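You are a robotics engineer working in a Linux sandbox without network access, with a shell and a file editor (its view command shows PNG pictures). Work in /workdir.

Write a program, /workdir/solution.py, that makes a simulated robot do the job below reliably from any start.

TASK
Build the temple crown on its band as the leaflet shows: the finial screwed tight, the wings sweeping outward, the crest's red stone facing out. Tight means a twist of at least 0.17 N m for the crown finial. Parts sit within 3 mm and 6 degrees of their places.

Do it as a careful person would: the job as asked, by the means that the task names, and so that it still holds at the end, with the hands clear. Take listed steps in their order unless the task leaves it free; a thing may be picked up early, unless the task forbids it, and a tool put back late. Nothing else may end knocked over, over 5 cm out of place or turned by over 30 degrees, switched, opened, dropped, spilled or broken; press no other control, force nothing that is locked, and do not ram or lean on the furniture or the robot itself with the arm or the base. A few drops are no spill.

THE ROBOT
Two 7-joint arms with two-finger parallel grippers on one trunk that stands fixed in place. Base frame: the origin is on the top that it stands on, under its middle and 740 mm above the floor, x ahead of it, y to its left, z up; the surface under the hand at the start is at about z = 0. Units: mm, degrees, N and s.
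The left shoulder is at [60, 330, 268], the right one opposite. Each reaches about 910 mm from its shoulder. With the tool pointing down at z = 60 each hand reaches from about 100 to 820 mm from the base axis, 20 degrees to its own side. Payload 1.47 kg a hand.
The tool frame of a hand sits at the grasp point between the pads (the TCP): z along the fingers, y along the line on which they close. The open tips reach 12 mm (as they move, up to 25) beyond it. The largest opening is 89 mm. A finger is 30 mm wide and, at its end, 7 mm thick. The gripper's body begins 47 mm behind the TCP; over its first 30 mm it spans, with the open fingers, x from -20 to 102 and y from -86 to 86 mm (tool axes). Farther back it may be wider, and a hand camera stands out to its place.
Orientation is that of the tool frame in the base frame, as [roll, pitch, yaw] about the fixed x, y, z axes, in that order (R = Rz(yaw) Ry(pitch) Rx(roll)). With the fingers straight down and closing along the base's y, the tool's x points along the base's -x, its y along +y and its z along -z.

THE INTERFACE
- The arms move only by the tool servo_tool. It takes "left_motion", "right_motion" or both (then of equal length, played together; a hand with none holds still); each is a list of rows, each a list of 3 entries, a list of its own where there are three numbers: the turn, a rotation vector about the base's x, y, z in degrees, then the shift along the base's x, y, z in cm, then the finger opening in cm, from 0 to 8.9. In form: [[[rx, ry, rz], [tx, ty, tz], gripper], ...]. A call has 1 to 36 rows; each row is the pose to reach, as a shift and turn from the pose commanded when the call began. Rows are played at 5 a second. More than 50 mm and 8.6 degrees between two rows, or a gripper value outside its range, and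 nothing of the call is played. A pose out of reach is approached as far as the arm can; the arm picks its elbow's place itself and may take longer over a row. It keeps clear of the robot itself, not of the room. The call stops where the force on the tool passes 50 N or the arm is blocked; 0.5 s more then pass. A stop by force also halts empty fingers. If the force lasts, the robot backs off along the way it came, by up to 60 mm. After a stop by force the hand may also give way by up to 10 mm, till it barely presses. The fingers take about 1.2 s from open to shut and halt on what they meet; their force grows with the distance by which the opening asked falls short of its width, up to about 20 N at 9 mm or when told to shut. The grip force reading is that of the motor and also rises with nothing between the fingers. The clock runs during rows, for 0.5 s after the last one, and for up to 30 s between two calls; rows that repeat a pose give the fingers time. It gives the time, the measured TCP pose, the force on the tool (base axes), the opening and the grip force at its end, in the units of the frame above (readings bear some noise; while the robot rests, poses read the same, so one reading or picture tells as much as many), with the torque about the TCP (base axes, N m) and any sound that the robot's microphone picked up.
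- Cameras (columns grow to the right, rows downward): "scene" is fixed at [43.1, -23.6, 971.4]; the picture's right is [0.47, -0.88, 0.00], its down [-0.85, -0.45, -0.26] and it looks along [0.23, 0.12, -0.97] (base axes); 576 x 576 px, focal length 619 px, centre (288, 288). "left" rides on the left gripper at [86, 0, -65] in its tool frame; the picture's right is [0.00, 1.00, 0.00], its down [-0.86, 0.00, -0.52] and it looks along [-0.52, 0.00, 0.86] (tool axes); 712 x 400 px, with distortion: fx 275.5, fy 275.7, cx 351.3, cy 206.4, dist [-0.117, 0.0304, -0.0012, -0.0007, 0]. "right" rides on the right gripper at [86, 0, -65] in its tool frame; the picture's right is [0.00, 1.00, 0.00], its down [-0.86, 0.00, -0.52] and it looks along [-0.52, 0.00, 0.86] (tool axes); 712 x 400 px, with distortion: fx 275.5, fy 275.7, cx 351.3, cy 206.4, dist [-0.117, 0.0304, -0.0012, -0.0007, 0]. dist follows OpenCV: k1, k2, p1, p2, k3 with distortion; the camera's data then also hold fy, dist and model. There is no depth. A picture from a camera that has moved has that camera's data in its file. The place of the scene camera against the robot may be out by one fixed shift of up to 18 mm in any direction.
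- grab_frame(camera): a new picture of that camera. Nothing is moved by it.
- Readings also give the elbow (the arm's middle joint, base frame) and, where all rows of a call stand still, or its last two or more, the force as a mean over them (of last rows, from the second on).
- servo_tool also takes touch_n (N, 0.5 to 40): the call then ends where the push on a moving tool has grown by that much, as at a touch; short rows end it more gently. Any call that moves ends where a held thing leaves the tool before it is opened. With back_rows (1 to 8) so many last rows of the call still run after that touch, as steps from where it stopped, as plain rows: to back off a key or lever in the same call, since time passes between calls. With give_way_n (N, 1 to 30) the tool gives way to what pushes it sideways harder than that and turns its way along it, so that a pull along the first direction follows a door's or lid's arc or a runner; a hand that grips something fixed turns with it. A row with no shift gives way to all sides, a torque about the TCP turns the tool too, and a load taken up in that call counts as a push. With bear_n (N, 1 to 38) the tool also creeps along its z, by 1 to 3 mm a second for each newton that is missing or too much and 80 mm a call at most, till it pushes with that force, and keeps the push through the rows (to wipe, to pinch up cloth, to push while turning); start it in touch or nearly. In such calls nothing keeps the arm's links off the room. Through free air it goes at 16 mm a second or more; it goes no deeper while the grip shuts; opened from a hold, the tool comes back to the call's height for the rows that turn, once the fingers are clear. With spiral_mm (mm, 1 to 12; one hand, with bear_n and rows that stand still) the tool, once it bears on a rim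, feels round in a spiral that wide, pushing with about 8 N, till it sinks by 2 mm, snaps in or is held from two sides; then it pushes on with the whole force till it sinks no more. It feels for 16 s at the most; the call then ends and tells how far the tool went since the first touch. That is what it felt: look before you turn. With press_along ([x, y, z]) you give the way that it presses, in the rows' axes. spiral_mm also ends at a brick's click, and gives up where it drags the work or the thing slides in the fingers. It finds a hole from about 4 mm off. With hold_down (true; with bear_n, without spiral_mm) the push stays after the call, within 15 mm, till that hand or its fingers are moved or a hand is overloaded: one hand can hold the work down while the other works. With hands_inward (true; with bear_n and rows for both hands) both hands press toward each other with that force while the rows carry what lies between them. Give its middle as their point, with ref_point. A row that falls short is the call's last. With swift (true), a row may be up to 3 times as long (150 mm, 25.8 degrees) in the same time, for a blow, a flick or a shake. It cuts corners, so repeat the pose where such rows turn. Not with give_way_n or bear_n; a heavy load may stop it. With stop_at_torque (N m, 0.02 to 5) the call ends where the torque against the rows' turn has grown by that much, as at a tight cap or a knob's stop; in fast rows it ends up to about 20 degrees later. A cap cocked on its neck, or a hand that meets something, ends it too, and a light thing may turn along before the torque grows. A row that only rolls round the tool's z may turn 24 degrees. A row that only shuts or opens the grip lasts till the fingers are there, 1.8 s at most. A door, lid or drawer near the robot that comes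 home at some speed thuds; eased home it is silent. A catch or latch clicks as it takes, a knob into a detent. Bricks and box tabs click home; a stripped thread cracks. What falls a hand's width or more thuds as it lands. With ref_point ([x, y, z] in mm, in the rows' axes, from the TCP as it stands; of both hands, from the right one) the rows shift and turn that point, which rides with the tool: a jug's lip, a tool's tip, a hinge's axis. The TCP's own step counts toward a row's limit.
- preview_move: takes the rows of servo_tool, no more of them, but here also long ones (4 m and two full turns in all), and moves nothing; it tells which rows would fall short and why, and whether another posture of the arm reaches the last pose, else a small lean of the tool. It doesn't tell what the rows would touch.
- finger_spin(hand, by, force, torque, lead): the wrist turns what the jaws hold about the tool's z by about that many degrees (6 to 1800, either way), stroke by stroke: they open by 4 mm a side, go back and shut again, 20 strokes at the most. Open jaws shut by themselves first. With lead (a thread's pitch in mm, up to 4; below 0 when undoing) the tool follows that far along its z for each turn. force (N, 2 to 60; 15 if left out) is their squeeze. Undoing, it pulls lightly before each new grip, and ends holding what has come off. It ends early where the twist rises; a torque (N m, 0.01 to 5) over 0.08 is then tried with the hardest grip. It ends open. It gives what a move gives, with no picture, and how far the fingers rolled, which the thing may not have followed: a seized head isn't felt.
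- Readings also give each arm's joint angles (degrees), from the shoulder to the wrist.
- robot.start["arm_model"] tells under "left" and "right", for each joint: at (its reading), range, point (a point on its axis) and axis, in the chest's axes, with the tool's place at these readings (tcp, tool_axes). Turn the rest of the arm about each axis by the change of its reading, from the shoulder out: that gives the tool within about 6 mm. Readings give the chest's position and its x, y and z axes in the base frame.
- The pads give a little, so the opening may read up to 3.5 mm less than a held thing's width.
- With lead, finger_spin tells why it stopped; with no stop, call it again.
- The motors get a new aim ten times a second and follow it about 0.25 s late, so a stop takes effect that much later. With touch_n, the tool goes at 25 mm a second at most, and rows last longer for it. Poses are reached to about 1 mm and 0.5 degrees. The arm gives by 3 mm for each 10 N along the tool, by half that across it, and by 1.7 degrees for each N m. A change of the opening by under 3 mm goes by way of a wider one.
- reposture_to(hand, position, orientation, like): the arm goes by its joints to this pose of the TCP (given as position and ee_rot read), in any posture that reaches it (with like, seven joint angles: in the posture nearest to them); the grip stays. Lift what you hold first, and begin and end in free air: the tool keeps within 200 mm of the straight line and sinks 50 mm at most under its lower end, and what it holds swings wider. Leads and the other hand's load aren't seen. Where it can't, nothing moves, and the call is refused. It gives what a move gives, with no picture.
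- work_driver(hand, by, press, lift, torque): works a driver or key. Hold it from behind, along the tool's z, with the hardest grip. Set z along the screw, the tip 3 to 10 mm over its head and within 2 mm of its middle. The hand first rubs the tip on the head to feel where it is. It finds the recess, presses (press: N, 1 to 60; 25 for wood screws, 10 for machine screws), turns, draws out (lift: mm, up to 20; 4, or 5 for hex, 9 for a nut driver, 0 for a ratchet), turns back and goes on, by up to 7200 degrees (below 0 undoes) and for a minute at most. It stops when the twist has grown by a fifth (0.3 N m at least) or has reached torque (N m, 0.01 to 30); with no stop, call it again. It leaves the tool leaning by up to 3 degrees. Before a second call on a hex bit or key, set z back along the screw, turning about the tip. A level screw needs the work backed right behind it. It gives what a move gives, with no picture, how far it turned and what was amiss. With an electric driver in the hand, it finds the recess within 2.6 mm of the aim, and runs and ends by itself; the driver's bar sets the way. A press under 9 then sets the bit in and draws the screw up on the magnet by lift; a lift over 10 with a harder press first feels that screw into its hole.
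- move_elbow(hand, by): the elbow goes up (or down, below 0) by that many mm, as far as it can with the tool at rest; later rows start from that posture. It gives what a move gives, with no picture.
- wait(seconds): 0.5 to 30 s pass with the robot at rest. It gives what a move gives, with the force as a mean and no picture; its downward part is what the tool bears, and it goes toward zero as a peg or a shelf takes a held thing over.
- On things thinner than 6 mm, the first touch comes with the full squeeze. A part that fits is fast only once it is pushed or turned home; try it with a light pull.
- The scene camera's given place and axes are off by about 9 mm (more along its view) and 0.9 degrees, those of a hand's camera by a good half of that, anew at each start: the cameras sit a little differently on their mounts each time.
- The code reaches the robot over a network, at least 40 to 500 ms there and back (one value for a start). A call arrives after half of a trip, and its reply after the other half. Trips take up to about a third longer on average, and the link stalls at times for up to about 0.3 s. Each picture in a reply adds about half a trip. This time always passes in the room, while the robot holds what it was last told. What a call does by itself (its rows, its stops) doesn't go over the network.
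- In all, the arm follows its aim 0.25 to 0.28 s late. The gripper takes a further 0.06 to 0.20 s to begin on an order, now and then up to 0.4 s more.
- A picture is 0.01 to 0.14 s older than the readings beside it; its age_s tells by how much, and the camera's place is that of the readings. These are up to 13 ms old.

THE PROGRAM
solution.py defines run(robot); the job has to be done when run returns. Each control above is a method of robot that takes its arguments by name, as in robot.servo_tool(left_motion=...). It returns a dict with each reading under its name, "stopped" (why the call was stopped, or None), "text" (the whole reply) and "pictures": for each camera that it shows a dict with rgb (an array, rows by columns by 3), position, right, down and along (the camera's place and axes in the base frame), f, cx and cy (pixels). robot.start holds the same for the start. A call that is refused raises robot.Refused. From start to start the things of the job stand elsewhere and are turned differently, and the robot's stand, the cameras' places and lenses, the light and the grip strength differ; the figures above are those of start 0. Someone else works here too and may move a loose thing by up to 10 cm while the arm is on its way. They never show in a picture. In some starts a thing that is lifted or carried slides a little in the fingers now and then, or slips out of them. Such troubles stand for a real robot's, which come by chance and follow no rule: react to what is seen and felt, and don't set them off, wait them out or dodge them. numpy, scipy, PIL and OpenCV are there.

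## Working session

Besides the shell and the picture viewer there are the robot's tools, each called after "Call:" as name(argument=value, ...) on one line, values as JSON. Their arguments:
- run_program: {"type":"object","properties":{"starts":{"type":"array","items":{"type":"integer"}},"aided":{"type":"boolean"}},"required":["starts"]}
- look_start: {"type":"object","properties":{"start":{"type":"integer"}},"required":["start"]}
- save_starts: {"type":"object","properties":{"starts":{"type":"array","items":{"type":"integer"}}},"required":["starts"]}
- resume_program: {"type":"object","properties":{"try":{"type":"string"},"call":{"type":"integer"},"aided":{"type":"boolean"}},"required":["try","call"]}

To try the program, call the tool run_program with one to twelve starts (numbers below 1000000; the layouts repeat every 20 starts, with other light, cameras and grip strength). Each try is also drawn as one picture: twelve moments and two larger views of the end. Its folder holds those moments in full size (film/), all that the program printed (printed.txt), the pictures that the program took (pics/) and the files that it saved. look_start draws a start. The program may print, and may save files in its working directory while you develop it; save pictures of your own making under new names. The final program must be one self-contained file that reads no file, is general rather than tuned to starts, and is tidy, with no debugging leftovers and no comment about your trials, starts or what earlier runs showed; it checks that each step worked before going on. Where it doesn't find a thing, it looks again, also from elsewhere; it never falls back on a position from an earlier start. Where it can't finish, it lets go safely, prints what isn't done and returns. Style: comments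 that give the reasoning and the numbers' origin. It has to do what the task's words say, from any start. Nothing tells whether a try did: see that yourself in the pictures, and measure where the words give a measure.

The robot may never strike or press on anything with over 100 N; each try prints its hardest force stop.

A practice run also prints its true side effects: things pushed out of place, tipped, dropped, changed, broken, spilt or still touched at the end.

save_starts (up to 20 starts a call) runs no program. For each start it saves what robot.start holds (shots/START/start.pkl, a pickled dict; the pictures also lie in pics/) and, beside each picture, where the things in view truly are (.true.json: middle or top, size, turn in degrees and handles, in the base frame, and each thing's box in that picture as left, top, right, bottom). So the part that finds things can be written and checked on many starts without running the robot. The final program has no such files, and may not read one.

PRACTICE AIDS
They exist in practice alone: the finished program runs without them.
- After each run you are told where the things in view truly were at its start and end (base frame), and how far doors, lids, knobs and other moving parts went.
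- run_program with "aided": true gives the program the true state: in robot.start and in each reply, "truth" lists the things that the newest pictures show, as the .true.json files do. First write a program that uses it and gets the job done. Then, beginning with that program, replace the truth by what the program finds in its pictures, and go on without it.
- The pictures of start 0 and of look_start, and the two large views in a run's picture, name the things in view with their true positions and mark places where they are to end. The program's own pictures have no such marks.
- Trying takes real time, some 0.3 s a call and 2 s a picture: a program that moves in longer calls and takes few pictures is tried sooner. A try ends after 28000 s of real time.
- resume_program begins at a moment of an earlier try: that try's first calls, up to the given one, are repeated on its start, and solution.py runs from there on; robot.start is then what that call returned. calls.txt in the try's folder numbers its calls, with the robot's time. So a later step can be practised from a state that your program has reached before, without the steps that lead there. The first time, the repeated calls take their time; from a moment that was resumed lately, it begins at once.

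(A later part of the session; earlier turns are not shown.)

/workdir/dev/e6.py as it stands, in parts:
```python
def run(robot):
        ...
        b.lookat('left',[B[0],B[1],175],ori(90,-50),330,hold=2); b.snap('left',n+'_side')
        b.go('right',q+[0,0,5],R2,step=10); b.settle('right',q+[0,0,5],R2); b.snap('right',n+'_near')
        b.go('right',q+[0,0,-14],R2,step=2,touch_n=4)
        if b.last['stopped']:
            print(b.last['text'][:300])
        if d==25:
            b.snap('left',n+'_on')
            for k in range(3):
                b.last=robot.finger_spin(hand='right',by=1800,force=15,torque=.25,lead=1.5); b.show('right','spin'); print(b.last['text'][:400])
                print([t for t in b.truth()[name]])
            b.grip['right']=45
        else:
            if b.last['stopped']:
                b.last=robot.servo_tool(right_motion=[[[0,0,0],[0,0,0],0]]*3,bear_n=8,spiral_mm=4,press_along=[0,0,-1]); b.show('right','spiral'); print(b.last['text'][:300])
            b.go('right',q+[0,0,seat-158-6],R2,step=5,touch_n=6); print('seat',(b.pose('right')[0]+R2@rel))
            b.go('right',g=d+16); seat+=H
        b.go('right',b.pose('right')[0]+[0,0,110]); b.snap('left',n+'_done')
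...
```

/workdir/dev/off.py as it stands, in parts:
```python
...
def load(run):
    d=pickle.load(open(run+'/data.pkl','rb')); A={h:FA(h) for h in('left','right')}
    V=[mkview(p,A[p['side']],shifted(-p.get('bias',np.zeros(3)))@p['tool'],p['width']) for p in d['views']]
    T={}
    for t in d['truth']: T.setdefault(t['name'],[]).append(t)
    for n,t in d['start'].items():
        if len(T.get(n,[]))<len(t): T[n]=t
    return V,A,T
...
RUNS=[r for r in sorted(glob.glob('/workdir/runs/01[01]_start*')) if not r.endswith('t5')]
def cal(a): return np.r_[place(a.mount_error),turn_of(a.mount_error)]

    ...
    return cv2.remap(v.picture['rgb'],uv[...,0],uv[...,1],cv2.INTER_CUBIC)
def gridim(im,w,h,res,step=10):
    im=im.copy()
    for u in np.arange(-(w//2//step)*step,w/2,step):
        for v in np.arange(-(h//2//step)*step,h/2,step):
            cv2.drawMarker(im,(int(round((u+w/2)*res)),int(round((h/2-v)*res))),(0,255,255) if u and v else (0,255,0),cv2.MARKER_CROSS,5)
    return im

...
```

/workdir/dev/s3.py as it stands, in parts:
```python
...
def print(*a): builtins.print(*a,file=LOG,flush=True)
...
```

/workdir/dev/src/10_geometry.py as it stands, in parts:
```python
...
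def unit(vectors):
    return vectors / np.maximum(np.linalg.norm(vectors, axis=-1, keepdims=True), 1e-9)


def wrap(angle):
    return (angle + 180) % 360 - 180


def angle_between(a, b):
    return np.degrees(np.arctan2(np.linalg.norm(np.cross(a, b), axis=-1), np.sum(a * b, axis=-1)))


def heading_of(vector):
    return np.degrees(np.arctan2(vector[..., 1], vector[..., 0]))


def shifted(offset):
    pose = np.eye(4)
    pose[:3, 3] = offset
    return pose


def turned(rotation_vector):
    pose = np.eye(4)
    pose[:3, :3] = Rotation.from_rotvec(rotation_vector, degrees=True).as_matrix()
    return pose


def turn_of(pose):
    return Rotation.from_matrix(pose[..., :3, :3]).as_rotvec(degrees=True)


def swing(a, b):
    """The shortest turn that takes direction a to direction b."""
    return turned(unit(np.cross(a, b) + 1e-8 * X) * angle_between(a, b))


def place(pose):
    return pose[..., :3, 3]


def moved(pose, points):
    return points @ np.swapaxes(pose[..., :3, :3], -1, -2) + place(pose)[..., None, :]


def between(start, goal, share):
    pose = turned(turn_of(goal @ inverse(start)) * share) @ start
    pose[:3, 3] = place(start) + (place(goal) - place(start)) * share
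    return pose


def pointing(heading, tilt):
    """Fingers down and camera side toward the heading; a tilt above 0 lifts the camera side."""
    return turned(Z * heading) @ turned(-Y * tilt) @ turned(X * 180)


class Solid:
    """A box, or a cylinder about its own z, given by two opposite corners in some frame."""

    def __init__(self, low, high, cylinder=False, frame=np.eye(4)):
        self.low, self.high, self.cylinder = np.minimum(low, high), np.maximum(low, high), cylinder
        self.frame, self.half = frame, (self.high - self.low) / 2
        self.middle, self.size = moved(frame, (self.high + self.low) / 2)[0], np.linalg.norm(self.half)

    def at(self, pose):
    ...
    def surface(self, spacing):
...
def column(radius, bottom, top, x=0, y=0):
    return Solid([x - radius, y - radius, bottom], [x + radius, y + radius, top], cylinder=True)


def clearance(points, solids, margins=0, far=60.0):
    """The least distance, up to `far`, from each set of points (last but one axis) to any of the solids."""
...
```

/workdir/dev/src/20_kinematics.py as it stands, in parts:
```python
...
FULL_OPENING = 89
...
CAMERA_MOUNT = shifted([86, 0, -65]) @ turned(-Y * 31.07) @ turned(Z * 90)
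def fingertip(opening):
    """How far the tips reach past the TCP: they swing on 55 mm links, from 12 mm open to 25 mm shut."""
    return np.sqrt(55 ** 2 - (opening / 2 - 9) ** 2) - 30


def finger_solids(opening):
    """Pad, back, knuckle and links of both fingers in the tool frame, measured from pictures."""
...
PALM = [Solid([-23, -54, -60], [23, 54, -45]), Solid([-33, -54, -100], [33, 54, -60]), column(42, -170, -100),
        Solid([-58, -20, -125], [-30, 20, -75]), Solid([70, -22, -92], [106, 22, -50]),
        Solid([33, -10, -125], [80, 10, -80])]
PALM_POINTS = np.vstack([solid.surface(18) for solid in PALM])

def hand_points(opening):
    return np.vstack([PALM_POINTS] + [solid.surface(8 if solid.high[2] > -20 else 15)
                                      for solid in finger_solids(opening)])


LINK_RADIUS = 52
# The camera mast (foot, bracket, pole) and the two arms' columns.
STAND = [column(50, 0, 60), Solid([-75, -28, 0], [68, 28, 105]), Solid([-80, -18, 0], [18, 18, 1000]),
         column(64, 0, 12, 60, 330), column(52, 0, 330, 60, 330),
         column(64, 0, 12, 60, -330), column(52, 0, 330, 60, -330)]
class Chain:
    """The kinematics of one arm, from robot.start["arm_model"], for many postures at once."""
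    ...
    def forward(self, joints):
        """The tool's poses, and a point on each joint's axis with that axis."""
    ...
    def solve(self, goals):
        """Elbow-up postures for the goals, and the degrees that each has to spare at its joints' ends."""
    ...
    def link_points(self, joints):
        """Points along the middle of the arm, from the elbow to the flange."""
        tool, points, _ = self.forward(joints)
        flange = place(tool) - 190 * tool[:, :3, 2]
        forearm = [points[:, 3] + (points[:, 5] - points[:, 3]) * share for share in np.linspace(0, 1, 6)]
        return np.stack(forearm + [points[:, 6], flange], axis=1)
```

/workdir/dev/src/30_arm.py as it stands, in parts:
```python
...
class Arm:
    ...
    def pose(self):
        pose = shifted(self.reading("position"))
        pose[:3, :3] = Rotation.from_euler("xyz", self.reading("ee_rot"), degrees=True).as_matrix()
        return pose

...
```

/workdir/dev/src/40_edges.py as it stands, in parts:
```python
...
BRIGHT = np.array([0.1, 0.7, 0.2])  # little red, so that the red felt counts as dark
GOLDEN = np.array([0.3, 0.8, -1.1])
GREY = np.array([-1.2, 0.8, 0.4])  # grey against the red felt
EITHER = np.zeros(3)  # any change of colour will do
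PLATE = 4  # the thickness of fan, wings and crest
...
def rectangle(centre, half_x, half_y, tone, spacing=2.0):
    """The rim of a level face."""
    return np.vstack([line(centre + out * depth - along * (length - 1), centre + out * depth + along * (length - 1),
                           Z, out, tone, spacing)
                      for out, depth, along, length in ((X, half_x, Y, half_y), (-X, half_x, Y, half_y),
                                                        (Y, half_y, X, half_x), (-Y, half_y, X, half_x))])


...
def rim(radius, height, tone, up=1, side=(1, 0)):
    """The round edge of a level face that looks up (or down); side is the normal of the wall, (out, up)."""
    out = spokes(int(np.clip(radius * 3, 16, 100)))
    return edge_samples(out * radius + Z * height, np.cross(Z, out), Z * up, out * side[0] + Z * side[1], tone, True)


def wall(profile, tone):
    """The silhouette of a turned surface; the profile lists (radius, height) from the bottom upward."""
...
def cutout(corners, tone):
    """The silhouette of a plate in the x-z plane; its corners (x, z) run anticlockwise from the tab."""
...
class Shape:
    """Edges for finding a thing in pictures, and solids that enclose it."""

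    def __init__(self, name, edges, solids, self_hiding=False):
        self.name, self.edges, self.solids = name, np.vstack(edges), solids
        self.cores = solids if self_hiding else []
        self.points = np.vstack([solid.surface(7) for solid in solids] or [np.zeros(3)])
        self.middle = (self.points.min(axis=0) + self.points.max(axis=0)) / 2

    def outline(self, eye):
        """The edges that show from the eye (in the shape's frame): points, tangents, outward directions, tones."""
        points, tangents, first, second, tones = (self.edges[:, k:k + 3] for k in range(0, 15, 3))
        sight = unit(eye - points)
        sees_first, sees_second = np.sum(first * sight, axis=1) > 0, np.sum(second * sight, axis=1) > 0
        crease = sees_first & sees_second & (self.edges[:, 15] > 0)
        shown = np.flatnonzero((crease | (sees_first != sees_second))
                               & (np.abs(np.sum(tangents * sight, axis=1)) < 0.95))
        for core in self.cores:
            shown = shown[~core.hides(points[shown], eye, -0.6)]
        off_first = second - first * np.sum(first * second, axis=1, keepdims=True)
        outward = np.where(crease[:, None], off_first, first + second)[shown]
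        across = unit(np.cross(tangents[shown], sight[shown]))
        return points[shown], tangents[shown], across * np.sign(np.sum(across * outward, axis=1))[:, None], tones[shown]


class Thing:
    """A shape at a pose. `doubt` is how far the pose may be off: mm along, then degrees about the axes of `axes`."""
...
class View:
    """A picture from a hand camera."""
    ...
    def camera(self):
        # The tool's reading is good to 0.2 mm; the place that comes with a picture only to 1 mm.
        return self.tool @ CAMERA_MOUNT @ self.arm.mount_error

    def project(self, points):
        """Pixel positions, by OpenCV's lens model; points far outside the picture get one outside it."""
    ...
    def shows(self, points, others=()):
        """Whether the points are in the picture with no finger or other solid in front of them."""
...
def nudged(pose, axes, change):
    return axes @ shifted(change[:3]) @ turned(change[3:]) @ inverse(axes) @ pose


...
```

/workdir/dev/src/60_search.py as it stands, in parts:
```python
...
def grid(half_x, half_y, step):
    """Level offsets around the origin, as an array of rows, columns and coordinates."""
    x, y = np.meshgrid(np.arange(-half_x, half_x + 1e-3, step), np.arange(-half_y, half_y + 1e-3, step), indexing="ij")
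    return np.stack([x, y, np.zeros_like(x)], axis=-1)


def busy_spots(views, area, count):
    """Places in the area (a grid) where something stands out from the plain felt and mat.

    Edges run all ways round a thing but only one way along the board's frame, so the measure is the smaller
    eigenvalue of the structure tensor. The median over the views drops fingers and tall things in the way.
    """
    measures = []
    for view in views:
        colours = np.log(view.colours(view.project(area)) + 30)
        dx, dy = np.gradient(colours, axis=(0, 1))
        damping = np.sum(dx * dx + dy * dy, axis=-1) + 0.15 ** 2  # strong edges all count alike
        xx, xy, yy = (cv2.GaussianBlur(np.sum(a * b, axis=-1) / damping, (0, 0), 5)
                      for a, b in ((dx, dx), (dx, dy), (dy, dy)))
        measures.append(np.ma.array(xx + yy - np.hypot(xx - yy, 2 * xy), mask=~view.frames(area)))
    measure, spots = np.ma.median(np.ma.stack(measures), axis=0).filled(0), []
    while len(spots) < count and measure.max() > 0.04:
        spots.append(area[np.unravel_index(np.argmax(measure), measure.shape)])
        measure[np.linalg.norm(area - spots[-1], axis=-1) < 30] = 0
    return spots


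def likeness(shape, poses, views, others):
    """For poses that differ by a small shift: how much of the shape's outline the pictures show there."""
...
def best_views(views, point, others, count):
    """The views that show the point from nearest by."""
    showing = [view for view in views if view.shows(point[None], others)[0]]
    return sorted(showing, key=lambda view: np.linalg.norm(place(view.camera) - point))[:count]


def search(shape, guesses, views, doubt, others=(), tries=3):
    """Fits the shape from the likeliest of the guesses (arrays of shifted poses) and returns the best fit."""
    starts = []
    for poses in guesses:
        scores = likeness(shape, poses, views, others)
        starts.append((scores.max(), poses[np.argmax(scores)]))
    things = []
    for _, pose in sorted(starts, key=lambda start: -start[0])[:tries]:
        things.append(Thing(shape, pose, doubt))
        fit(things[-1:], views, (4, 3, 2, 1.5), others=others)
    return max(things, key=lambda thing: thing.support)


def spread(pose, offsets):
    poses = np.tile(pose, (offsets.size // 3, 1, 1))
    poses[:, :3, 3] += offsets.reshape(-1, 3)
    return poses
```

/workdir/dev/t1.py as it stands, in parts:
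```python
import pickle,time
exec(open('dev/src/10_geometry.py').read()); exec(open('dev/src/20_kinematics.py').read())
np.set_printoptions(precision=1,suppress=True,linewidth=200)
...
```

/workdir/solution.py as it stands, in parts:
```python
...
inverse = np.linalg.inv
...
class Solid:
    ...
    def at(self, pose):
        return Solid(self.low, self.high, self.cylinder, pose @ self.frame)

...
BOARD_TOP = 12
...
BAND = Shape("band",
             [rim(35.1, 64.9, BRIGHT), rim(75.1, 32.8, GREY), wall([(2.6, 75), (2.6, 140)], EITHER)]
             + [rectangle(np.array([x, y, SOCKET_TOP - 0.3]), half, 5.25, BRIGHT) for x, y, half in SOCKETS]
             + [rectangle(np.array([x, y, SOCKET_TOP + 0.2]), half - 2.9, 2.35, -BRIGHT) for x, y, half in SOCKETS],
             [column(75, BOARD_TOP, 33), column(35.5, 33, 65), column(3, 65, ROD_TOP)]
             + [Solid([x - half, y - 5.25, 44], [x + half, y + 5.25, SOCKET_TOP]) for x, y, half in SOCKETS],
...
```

View /workdir/view/a.png

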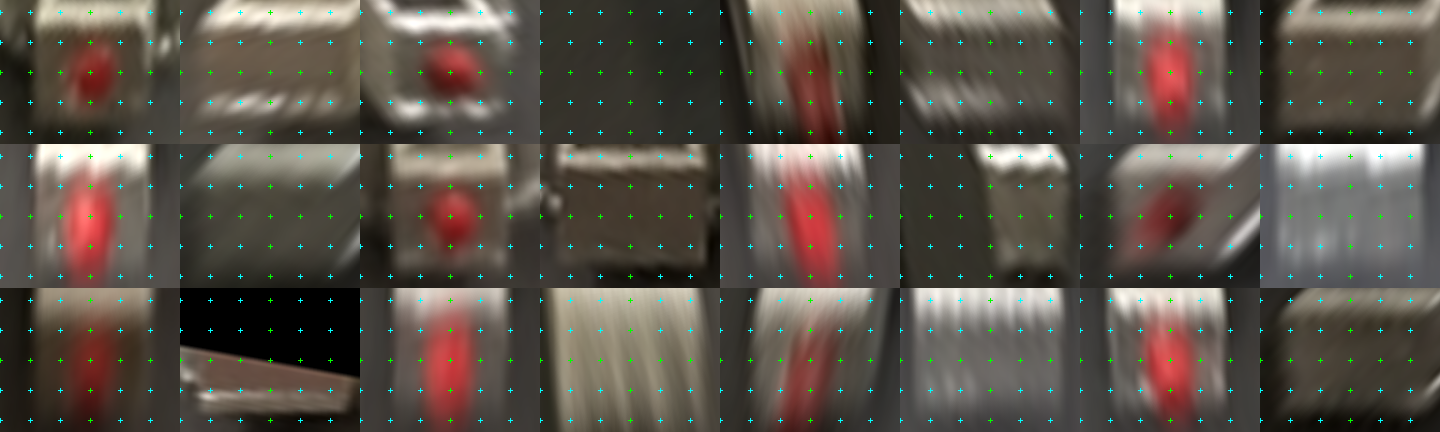

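View /workdir/view/b.png

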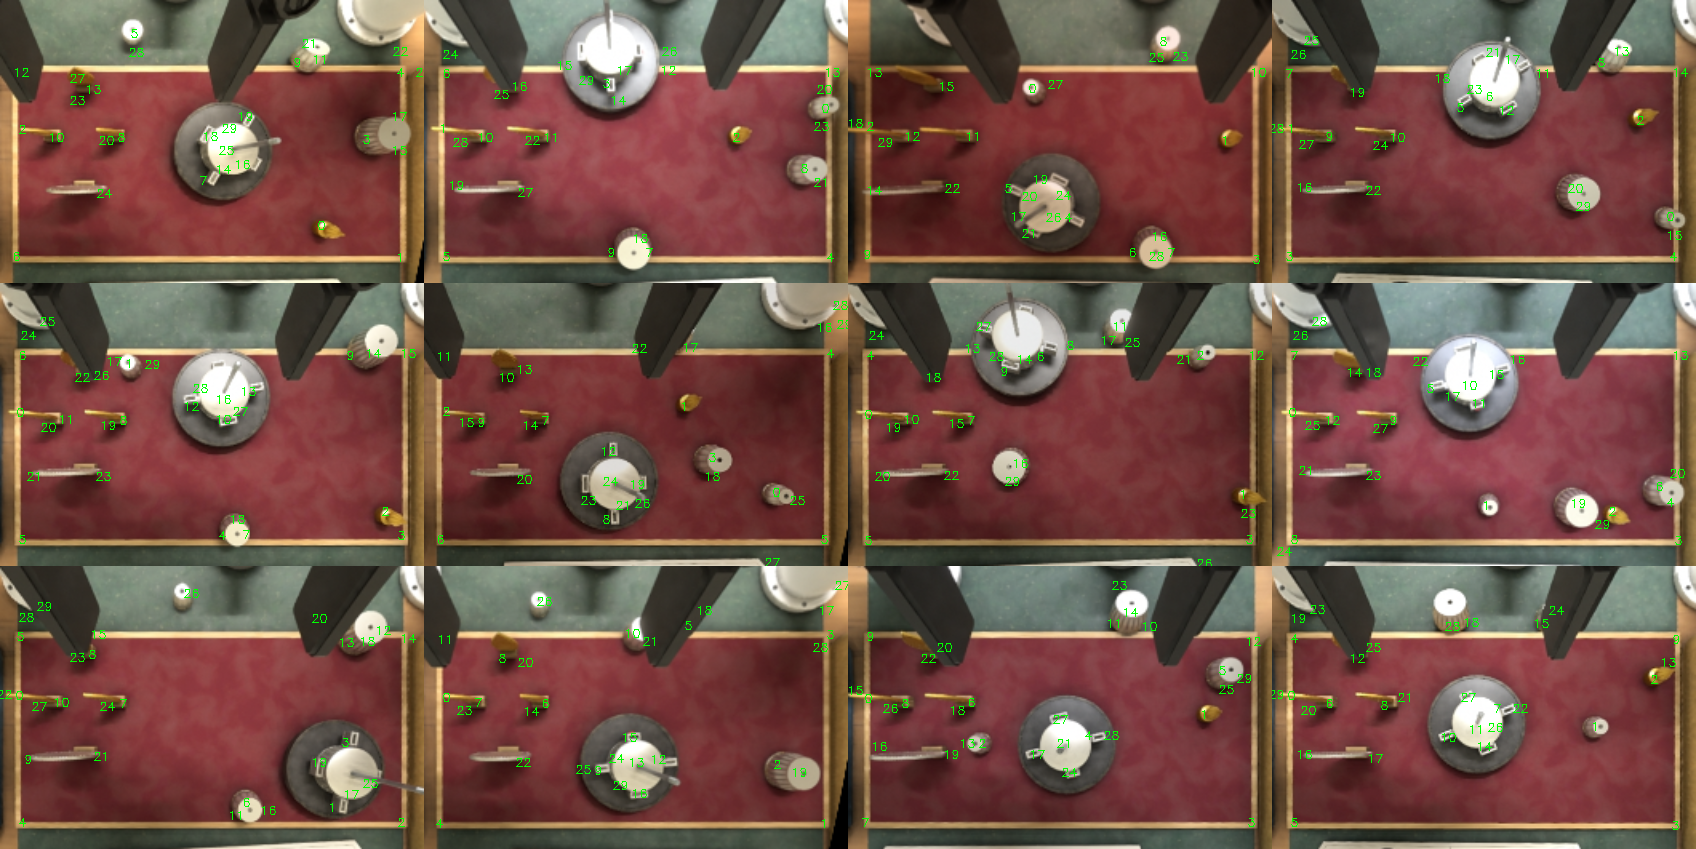

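```bash
cd /workdir; cat > dev/v10.py <<'E'
exec(open('/workdir/dev/off.py').read())
C=pickle.load(open('dev/cal.pkl','rb'))
def leaning(tilt,count): return [turned(Z*h)@turned(Y*tilt) for h in np.arange(count)*360/count]
ROUND=leaning(0,1)+leaning(180,1)+leaning(20,6)+leaning(90,8)
STANDING=leaning(0,4)
def ground(P,Bp,bp):
    l=moved(inverse(Bp),P)
    return np.where(np.all(np.abs(l[...,:2])<BOARD_HALF,axis=-1),BOARD_TOP,0)
def rested(shape,posture,spots,Bp,bp):
    pts=moved(posture,shape.points-shape.middle); pts=pts[pts[:,2]<pts[:,2].min()+15][::3]
    poses=spread(posture@shifted(-shape.middle),spots*[1,1,0])
    poses[:,2,3]+=(ground(spots.reshape(-1,1,3)+pts,Bp,bp)-pts[:,2]).max(axis=1)
    return poses
NAMES={'large crown tier':LARGE,'medium crown tier':MEDIUM,'small crown tier':SMALL,'crown finial':FINIAL,'round crown fan':FAN,'crown wing':WING,'leaf crest':CREST}
for run in RUNS[int(sys.argv[1])::2]:
    V,A,T=load(run); M,bp,Bp=C[run]
    for h in A: A[h].mount_error=M[h]
    area=grid(220,330,2.5)+place(Bp)+[-35,0,25]; t0=time.time()
    others=[s.at(bp) for s in BAND.solids]
    sp=[s for s in busy_spots([v for v in V if v.picture['tag']=='over'],area,40) if np.linalg.norm((s-place(bp))[:2])>75]
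    vs=[best_views(V,s,others,4) for s in sp]
    print(run[-8:],len(sp))
    for n,shape in NAMES.items():
        rd='tier' in n or 'finial' in n
        res=[search(shape,[rested(shape,p,grid(24,24,3)+s,Bp,bp) for p in (ROUND if rd else STANDING)],v,(3,3,3,10,10,0) if rd else (3,3,1,2,2,5),others,2) for s,v in zip(sp,vs) if v]
        out=''
        for t in T[n]:
            d=np.array([np.linalg.norm(moved(r.pose,shape.middle)[0]-t['centre']) for r in res]); su=np.array([r.support for r in res])
            k=np.argmax(su*(d<12)); out+=' d %.1f tilt %.0f/%s sup %.2f'%(d[k],angle_between(res[k].pose[:3,2],Z),t.get('tilt',0),su[k])+('' if rd else ' yaw %.0f'%heading_of(res[k].pose[:3,0]))
        D=np.min([[np.linalg.norm(moved(r.pose,shape.middle)[0]-t['centre']) for r in res] for t in T[n]],axis=0)
        k=np.argmax(su*(D>12)); near=min([(np.linalg.norm(place(res[k].pose)[:2]-t['centre'][:2]),m) for m in NAMES for t in T[m]])
        print('   %-12s'%shape.name,out,'| false %.2f'%su[k],near[1] if near[0]<40 else place(res[k].pose),'%.1f'%(time.time()-t0),flush=True)
E
(python3 dev/v10.py 0 > /tmp/a.txt &  python3 dev/v10.py 1 > /tmp/b.txt; wait); cat /tmp/a.txt /tmp/b.txt | cut -c1-150
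```

```text
0_start0 32
   large tier    d 0.5 tilt 0/0 sup 0.81 | false 0.25 round crown fan 12.1
   medium tier   d 0.7 tilt 24/24 sup 0.75 | false 0.35 large crown tier 21.9
   small tier    d 1.8 tilt 176/180 sup 0.61 | false 0.29 crown wing 30.8
   finial        d 0.4 tilt 2/0 sup 0.61 | false 0.29 crown wing 42.4
   fan           d 387.7 tilt 0/0 sup 0.13 yaw -179 | false 0.34 [ 290.57 -267.9    -0.27] 47.0
   wing          d 1.7 tilt 0/0 sup 0.62 yaw -90 d 1.2 tilt 1/0 sup 0.52 yaw -90 | false 0.30 leaf crest 51.0
   crest         d 10.7 tilt 1/0 sup 0.19 yaw -177 | false 0.39 crown wing 54.0
_start17 30
   large tier    d 0.4 tilt 0/0 sup 0.81 | false 0.22 crown wing 9.0
   medium tier   d 0.5 tilt 1/0 sup 0.73 | false 0.27 large crown tier 17.5
   small tier    d 0.4 tilt 0/0 sup 0.76 | false 0.31 medium crown tier 25.3
   finial        d 0.3 tilt 0/0 sup 0.65 | false 0.27 crown wing 35.0
   fan           d 229.0 tilt 1/0 sup 0.15 yaw -91 | false 0.36 crown wing 38.5
   wing          d 1.3 tilt 0/0 sup 0.63 yaw -90 d 0.9 tilt 0/0 sup 0.57 yaw -90 | false 0.34 crown wing 41.2
   crest         d 164.1 tilt 1/0 sup 0.09 yaw 178 | false 0.37 crown wing 43.9
1_start1 34
   large tier    d 1.6 tilt 1/0 sup 0.75 | false 0.22 leaf crest 12.2
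   medium tier   d 0.2 tilt 0/0 sup 0.78 | false 0.30 large crown tier 21.6
   small tier    d 0.5 tilt 2/0 sup 0.73 | false 0.29 large crown tier 30.0
   finial        d 0.5 tilt 1/0 sup 0.64 | false 0.23 crown wing 40.1
   fan           d 108.1 tilt 1/0 sup 0.26 yaw 90 | false 0.38 round crown fan 43.7
   wing          d 0.9 tilt 1/0 sup 0.66 yaw -90 d 0.9 tilt 1/0 sup 0.56 yaw -90 | false 0.30 leaf crest 47.0
   crest         d 8.5 tilt 1/0 sup 0.34 yaw 89 | false 0.40 crown wing 50.1
_start11 35
   large tier    d 0.3 tilt 0/0 sup 0.79 | false 0.21 crown wing 10.5
   medium tier   d 0.2 tilt 0/0 sup 0.70 | false 0.27 large crown tier 20.1
   small tier    d 1.0 tilt 1/0 sup 0.71 | false 0.37 leaf crest 29.4
   finial        d 0.6 tilt 3/0 sup 0.63 | false 0.35 crown wing 40.7
   fan           d 163.4 tilt 1/0 sup 0.25 yaw -1 | false 0.42 round crown fan 44.1
   wing          d 0.8 tilt 0/0 sup 0.73 yaw -90 d 0.9 tilt 1/0 sup 0.66 yaw -89 | false 0.33 leaf crest 47.4
   crest         d 10.3 tilt 1/0 sup 0.55 yaw -91 | false 0.46 leaf crest 50.8
_start14 31
   large tier    d 0.3 tilt 1/0 sup 0.77 | false 0.25 [ 239.19 -334.18   41.4 ] 9.3
   medium tier   d 1.1 tilt 1/0 sup 0.77 | false 0.30 large crown tier 18.0
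   small tier    d 0.5 tilt 1/0 sup 0.64 | false 0.28 round crown fan 26.2
   finial        d 1.0 tilt 3/0 sup 0.70 | false 0.33 [469.16 211.78  22.4 ] 38.3
   fan           d 162.1 tilt 1/0 sup 0.23 yaw -1 | false 0.48 round crown fan 42.5
   wing          d 2.6 tilt 1/0 sup 0.53 yaw -90 d 2.6 tilt 1/0 sup 0.57 yaw -91 | false 0.36 crown wing 46.3
   crest         d 8.6 tilt 1/0 sup 0.27 yaw -90 | false 0.44 crown wing 50.1
_start19 33
   large tier    d 0.9 tilt 13/13 sup 0.78 | false 0.22 round crown fan 12.1
   medium tier   d 0.4 tilt 0/0 sup 0.73 | false 0.31 large crown tier 21.6
   small tier    d 0.2 tilt 1/0 sup 0.77 | false 0.32 large crown tier 30.1
   finial        d 0.4 tilt 1/0 sup 0.68 | false 0.29 leaf crest 40.4
   fan           d 111.3 tilt 0/0 sup 0.28 yaw 90 | false 0.39 round crown fan 43.4
   wing          d 1.1 tilt 0/0 sup 0.61 yaw -89 d 1.5 tilt 1/0 sup 0.58 yaw -89 | false 0.28 leaf crest 46.4
   crest         d 10.5 tilt 1/0 sup 0.28 yaw -91 | false 0.39 crown wing 49.4
1_start8 32
   large tier    d 0.3 tilt 0/0 sup 0.77 | false 0.20 crown wing 8.8
   medium tier   d 0.4 tilt 0/0 sup 0.75 | false 0.25 large crown tier 17.1
   small tier    d 0.6 tilt 1/0 sup 0.77 | false 0.30 medium crown tier 24.9
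   finial        d 0.5 tilt 3/0 sup 0.59 | false 0.35 crown wing 33.8
   fan           d 82.9 tilt 0/0 sup 0.29 yaw -89 | false 0.37 round crown fan 36.7
   wing          d 0.8 tilt 1/0 sup 0.72 yaw -90 d 1.0 tilt 1/0 sup 0.66 yaw -90 | false 0.24 leaf crest 39.4
   crest         d 9.6 tilt 1/0 sup 0.34 yaw -89 | false 0.47 crown wing 41.9
_start15 35
   large tier    d 0.6 tilt 1/0 sup 0.80 | false 0.24 medium crown tier 12.3
   medium tier   d 0.5 tilt 1/0 sup 0.76 | false 0.31 large crown tier 23.4
   small tier    d 1.1 tilt 1/0 sup 0.73 | false 0.33 medium crown tier 32.6
   finial        d 0.7 tilt 3/0 sup 0.70 | false 0.35 crown wing 43.7
   fan           d 529.3 tilt 1/0 sup 0.39 yaw -1 | false 0.43 small crown tier 47.5
   wing          d 1.6 tilt 1/0 sup 0.67 yaw -89 d 1.2 tilt 1/0 sup 0.65 yaw -89 | false 0.38 small crown tier 51.2
   crest         d 11.5 tilt 1/0 sup 0.38 yaw -91 | false 0.51 crown wing 54.5
0_start2 32
   large tier    d 0.7 tilt 1/0 sup 0.77 | false 0.22 leaf crest 9.8
   medium tier   d 0.8 tilt 25/25 sup 0.74 | false 0.28 round crown fan 17.3
   small tier    d 0.4 tilt 1/0 sup 0.74 | false 0.31 round crown fan 26.3
   finial        d 0.4 tilt 2/0 sup 0.72 | false 0.35 crown wing 38.3
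   fan           d 520.7 tilt 2/0 sup 0.30 yaw 180 | false 0.46 round crown fan 42.4
   wing          d 1.7 tilt 2/0 sup 0.56 yaw -91 d 1.3 tilt 1/0 sup 0.59 yaw -91 | false 0.30 [ 271.17 -348.52   12.05] 45.9
   crest         d 10.9 tilt 2/0 sup 0.34 yaw 90 | false 0.44 crown wing 48.8
_start10 32
   large tier    d 0.7 tilt 15/16 sup 0.68 | false 0.24 large crown tier 12.5
   medium tier   d 0.4 tilt 0/0 sup 0.70 | false 0.27 large crown tier 21.2
   small tier    d 0.6 tilt 1/0 sup 0.80 | false 0.30 large crown tier 29.5
   finial        d 0.6 tilt 1/0 sup 0.47 | false 0.32 crown wing 39.9
   fan           d 441.8 tilt 1/0 sup 0.12 yaw 89 | false 0.38 crown wing 43.1
   wing          d 1.2 tilt 1/0 sup 0.71 yaw -89 d 0.9 tilt 1/0 sup 0.63 yaw -89 | false 0.34 crown wing 46.0
   crest         d 9.5 tilt 1/0 sup 0.25 yaw 90 | false 0.48 crown wing 49.1
_start12 32
   large tier    d 0.7 tilt 0/0 sup 0.77 | false 0.26 medium crown tier 10.2
   medium tier   d 0.4 tilt 1/0 sup 0.74 | false 0.26 large crown tier 18.9
   small tier    d 0.4 tilt 1/0 sup 0.78 | false 0.32 medium crown tier 29.1
   finial        d 1.4 tilt 2/0 sup 0.59 | false 0.26 crown wing 40.0
   fan           d 113.2 tilt 1/0 sup 0.23 yaw 89 | false 0.35 round crown fan 44.7
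   wing          d 1.5 tilt 1/0 sup 0.54 yaw -90 d 1.2 tilt 2/0 sup 0.54 yaw -92 | false 0.32 leaf crest 48.2
   crest         d 9.4 tilt 0/0 sup 0.29 yaw -89 | false 0.41 crown wing 51.6
_start18 31
   large tier    d 1.0 tilt 0/0 sup 0.73 | false 0.24 crown wing 9.8
   medium tier   d 0.3 tilt 1/0 sup 0.71 | false 0.33 large crown tier 18.2
   small tier    d 0.9 tilt 1/0 sup 0.61 | false 0.28 medium crown tier 26.1
   finial        d 0.5 tilt 3/0 sup 0.71 | false 0.28 leaf crest 35.6
   fan           d 140.0 tilt 2/0 sup 0.32 yaw 1 | false 0.43 crown wing 38.5
   wing          d 1.0 tilt 0/0 sup 0.68 yaw -90 d 1.1 tilt 1/0 sup 0.60 yaw -90 | false 0.21 leaf crest 41.3
   crest         d 11.1 tilt 2/0 sup 0.34 yaw -89 | false 0.61 crown wing 44.1
1_start6 32
   large tier    d 0.7 tilt 13/13 sup 0.77 | false 0.21 medium crown tier 10.3
   medium tier   d 0.4 tilt 1/0 sup 0.69 | false 0.26 large crown tier 20.7
   small tier    d 0.5 tilt 2/0 sup 0.72 | false 0.30 medium crown tier 29.7
   finial        d 1.0 tilt 2/0 sup 0.62 | false 0.30 leaf crest 39.1
   fan           d 106.1 tilt 0/0 sup 0.28 yaw 90 | false 0.33 [201.82 273.18 -12.82] 43.1
   wing          d 1.6 tilt 1/0 sup 0.63 yaw -90 d 1.3 tilt 0/0 sup 0.62 yaw -90 | false 0.44 leaf crest 47.0
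   crest         d 9.7 tilt 1/0 sup 0.35 yaw 90 | false 0.36 crown wing 50.7
```

```bash
cd /workdir; python3 - <<'E'
p='dev/src/10_geometry.py'; s=open(p).read()
s=s.replace('''def between(''','''def raised(pose, height):
    return shifted(Z * height) @ pose


def apart(pose, other):
    """The mm and the degrees between two poses."""
    return np.linalg.norm(place(pose) - place(other)), np.linalg.norm(turn_of(pose @ inverse(other)))


def between(''')
s=s.replace('''class Solid:''','''def all_round(count, pose=np.eye(4)):
    """The pose turned about the vertical in equal steps."""
    return np.array([turned(Z * heading) @ pose for heading in np.arange(count) * 360 / count])


def grid(half_x, half_y, step):
    """Level offsets around the origin, as an array of rows, columns and coordinates."""
    x, y = np.meshgrid(np.arange(-half_x, half_x + 1e-3, step), np.arange(-half_y, half_y + 1e-3, step), indexing="ij")
    return np.stack([x, y, np.zeros_like(x)], axis=-1)


def spread(pose, offsets):
    poses = np.tile(pose, (offsets.size // 3, 1, 1))
    poses[:, :3, 3] += offsets.reshape(-1, 3)
    return poses


class Solid:''')
open(p,'w').write(s)

p='dev/src/20_kinematics.py'; s=open(p).read()
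a=s.index('def hand_points'); b=s.index('LINK_RADIUS = ')
s=s[:a]+'''def hand_points(*openings):
    """Points on the hand's surface, with the fingers at each of the openings."""
    return np.vstack([PALM_POINTS] + [solid.surface(8 if solid.high[2] > -20 else 15)
                                      for opening in openings for solid in finger_solids(opening)])


'''+s[b:]
open(p,'w').write(s)

p='dev/src/40_edges.py'; s=open(p).read()
s=s.replace('''    """Edges for finding a thing in pictures, and solids that enclose it."""

    def __init__(self, name, edges, solids, self_hiding=False):
        self.name, self.edges, self.solids = name, np.vstack(edges), solids
        self.cores = solids if self_hiding else []
''','''    """Edges for finding a thing in pictures, solids that enclose it, and cores that can hide its own edges."""

    def __init__(self, name, edges, solids, cores=()):
        self.name, self.edges, self.solids, self.cores = name, np.vstack(edges), solids, cores
''')
open(p,'w').write(s)
E
cat > dev/src/30_arm.py <<'E'

# --------------------------------------------------------------------------- moving an arm

TRAVEL_FLOOR = 205  # a hand crosses the table above this: the finished crown is 189 mm high


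class Trouble(Exception):
    """A step did not work out. It may be tried again."""


def still(opening, rows=1):
    return [[[0, 0, 0], [0, 0, 0], opening / 10]] * rows


def lean_and_heading(pose):
    """Splits a tool's orientation into a lean away from straight down and a heading."""
    lean = swing(-Z, pose[:3, 2])
    return turn_of(lean), heading_of((inverse(lean) @ pose)[:3, 0])


def straight(start, goal, step=45, turn=8.4):
    """Poses up to the goal, within what one row may shift and turn (50 mm, 8.6 degrees)."""
    distance, angle = apart(start, goal)
    count = int(np.ceil(max(distance / step, angle / turn, 1)))
    return [between(start, goal, share) for share in np.linspace(0, 1, count + 1)[1:]]


def crossing_height(poses, points):
    """How high the TCP has to be for all the points to clear everything on the table."""
    return np.maximum(poses[:, 2, 3], TRAVEL_FLOOR - (poses[:, 2, :3] @ points.T).min(axis=1))


class Arm:
    """One arm with its gripper and camera."""

    def __init__(self, robot, side):
        self.robot, self.side, self.reply = robot, side, robot.start
        chest = shifted(robot.start["chest position"])
        chest[:3, :3] = np.array(robot.start["chest axes"]).T
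        self.chain = Chain(robot.start["arm_model"][side], chest)
        self.shoulder = self.chain.points[0]
        self.outward = np.sign(self.shoulder[1])
        self.opening = FULL_OPENING  # as ordered
        self.mount_error = np.eye(4)  # from the camera's given pose to its true one
        self.part, self.held = None, None  # what the hand holds, and its pose in the tool frame
        self.partner = None

    def reading(self, name):
        return np.array(self.reply[f"{self.side}_{name}"], float)

    @property
    def pose(self):
        pose = shifted(self.reading("position"))
        pose[:3, :3] = Rotation.from_euler("xyz", self.reading("ee_rot"), degrees=True).as_matrix()
        return pose

    @property
    def width(self):
        return float(np.clip(self.reading("width"), 0, FULL_OPENING))

    @property
    def stopped(self):
        return self.reply["stopped"]

    def holds(self):
        """The pads give by up to 3.5 mm, but never down to nothing on a 4 mm plate."""
        return self.part is not None and max(self.part.width - 4, 1.5) < self.width < self.part.width + 3

    def hand_solids(self):
        return [solid.at(self.pose) for solid in PALM + finger_solids(self.width)]

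    def solids(self):
        joints = self.reading("joint angles")[None]
        # The upper arm leaves the shoulder sideways, along the second joint's axis.
        side = self.chain.forward(joints)[2][0, 1]
        links = np.vstack([self.shoulder, self.shoulder + 130 * side, self.chain.link_points(joints)[0]])
        return self.hand_solids() + [column(LINK_RADIUS, 0, np.linalg.norm(b - a)).at(shifted(a) @ swing(Z, b - a))
                                     for a, b in zip(links, links[1:])]

    def load_solids(self):
        return [solid.at(self.pose @ self.held) for solid in self.part.solids] if self.part else []

    def room(self, poses, joints, points, solids):
        """The clearance of hand and links, less a margin that grows away from the fingertips."""
        margins = 0.5 + 0.05 * np.maximum(np.linalg.norm(points, axis=1) - 30, 0)
        return np.minimum(clearance(moved(poses, points), solids, margins),
                          clearance(self.chain.link_points(joints), solids, LINK_RADIUS + 5))

    def merit(self, poses, points, solids):
        """How comfortable each pose is, up to about 12; -inf where it is out of reach or touches something.

        The robot halts well short of its own body, so that counts from farther away than the room does.
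        """
        above = poses.copy()
        above[:, 2, 3] = crossing_height(poses, points)
        (joints, spare), (joints_above, spare_above) = self.chain.solve(poses), self.chain.solve(above)
        spare, merits = np.minimum(spare, spare_above), np.full(len(poses), -np.inf)
        usable = np.flatnonzero((spare > 4) & (np.abs(joints[:, 6] - joints_above[:, 6]) < 180))
        body, sparse = STAND + self.partner.solids(), points[::3]
        for some in np.array_split(usable, len(usable) // 100 + 1):  # a few at a time, to spare memory
            room = self.room(poses[some], joints[some], points, solids)
            leeway = np.minimum(self.room(poses[some], joints[some], sparse, body),
                                self.room(above[some], joints_above[some], sparse, body))
            merits[some] = np.where((room > 0) & (leeway > 8),
                                    np.minimum(room, 4) + np.minimum(spare[some], 30) / 8 + leeway / 14, -np.inf)
        return merits

    def call(self, control, **arguments):
        try:
            self.reply = getattr(self.robot, control)(**arguments)
        except self.robot.Refused as refusal:
            raise Trouble(f"{control} was refused: {refusal}")

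    def rows(self, rows, **options):
        self.call("servo_tool", **{self.side + "_motion": rows}, **options)

    def play(self, path, **options):
        """Follows the poses until the path ends or the robot stops."""
        origin = self.pose
        for first in range(0, len(path), 36):
            piece = path[first:first + 36]
            self.rows([[turn_of(pose @ inverse(origin)).tolist(), ((place(pose) - place(origin)) / 10).tolist(),
                        self.opening / 10] for pose in piece], **options)
            origin = piece[-1]
            if self.stopped:
                return

    def glide(self, goal, step=25, **options):
        self.play(straight(self.pose, goal, step), **options)

    def set_opening(self, opening):
        self.opening = float(np.clip(opening, 0, FULL_OPENING))
        self.rows(still(self.opening))

    def settle(self, goal):
        """Joint friction leaves a move up to 1.5 mm off; damped corrections bring that under 0.4 mm."""
        for _ in range(6):
            error = place(goal) - place(self.pose)
            if np.linalg.norm(error[:2]) < 0.4 and abs(error[2]) < 1 and apart(self.pose, goal)[1] < 0.7:
                return
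            self.glide(between(self.pose, goal, 0.7))

    def crossing(self, goal, bulge, winding):
        """Poses from here to the goal, bent away from the shoulder and with a whole turn added if asked."""
        start = self.pose
        (lean, heading), (end_lean, end_heading) = lean_and_heading(start), lean_and_heading(goal)
        sweep, run = wrap(end_heading - heading) + winding, place(goal) - place(start)
        away = unit((place(start) + run / 2 - self.shoulder) * [1, 1, 0]) * bulge
        count = max((np.linalg.norm(run) + 4 * bulge) / 40, np.hypot(sweep, np.linalg.norm(end_lean - lean)) / 7, 1)
        return np.array([shifted(place(start) + run * s + away * 4 * s * (1 - s))
                         @ turned(lean + (end_lean - lean) * s) @ pointing(heading + sweep * s, 0)
                         for s in np.linspace(0, 1, int(np.ceil(count)) + 1)])

    def route(self, goal, solids):
        """The way across that keeps farthest from the joints' ends and from everything around."""
        points = hand_points(max(self.width, self.opening))[::2]
        if self.part:
            points = np.vstack([points, moved(self.held, self.part.points)])
        solids = solids + STAND + self.partner.solids() + self.partner.load_solids()
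        routes = []
        for bulge, winding, extra in itertools.product((0, 70, 140), (0, 360, -360), (0, 80)):
            path = self.crossing(goal, bulge, winding)
            # Each pose is raised just as far as it needs, but the path never dips between its ends.
            needed = crossing_height(path, points) + extra
            path[:, 2, 3] = np.minimum(np.maximum.accumulate(needed), np.maximum.accumulate(needed[::-1])[::-1])
            joints, spare = self.chain.solve(path)
            if abs(np.unwrap(np.r_[self.reading("joint angles")[6], joints[:, 6]], period=360)[-1]) > 180:
                continue  # the wrist would have to roll through its stop
            spare, room = spare.min(), self.room(path, joints, points, solids).min()
            routes.append((min(spare, 8) + min(room, 25) - (bulge + extra) / 100, len(routes), path))
            if spare >= 8 and room >= 25:
                break
        if not routes:
            raise Trouble(f"the {self.side} arm has no route")
        return max(routes)[2]

    def travel(self, goal, solids):
        """Goes up, across above everything on the table, and down to the goal."""
        legs = [self.pose, *self.route(goal, solids), goal]
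        self.play([pose for a, b in zip(legs, legs[1:]) if not np.allclose(a, b, atol=1e-3)
                   for pose in straight(a, b)] + [goal])
        if self.stopped:
            raise Trouble(f"the {self.side} arm was stopped on its way: {self.stopped}")
        self.raise_elbow()
        distance, angle = apart(self.pose, goal)
        if distance > 10 or angle > 4:
            raise Trouble(f"the {self.side} arm fell short of its goal")

    def raise_elbow(self):
        """The robot lets its elbow drift sideways on long moves; all plans count on an upright one."""
        if abs(self.reading("joint angles")[2] - self.chain.solve(self.pose[None])[0][0, 2]) > 25:
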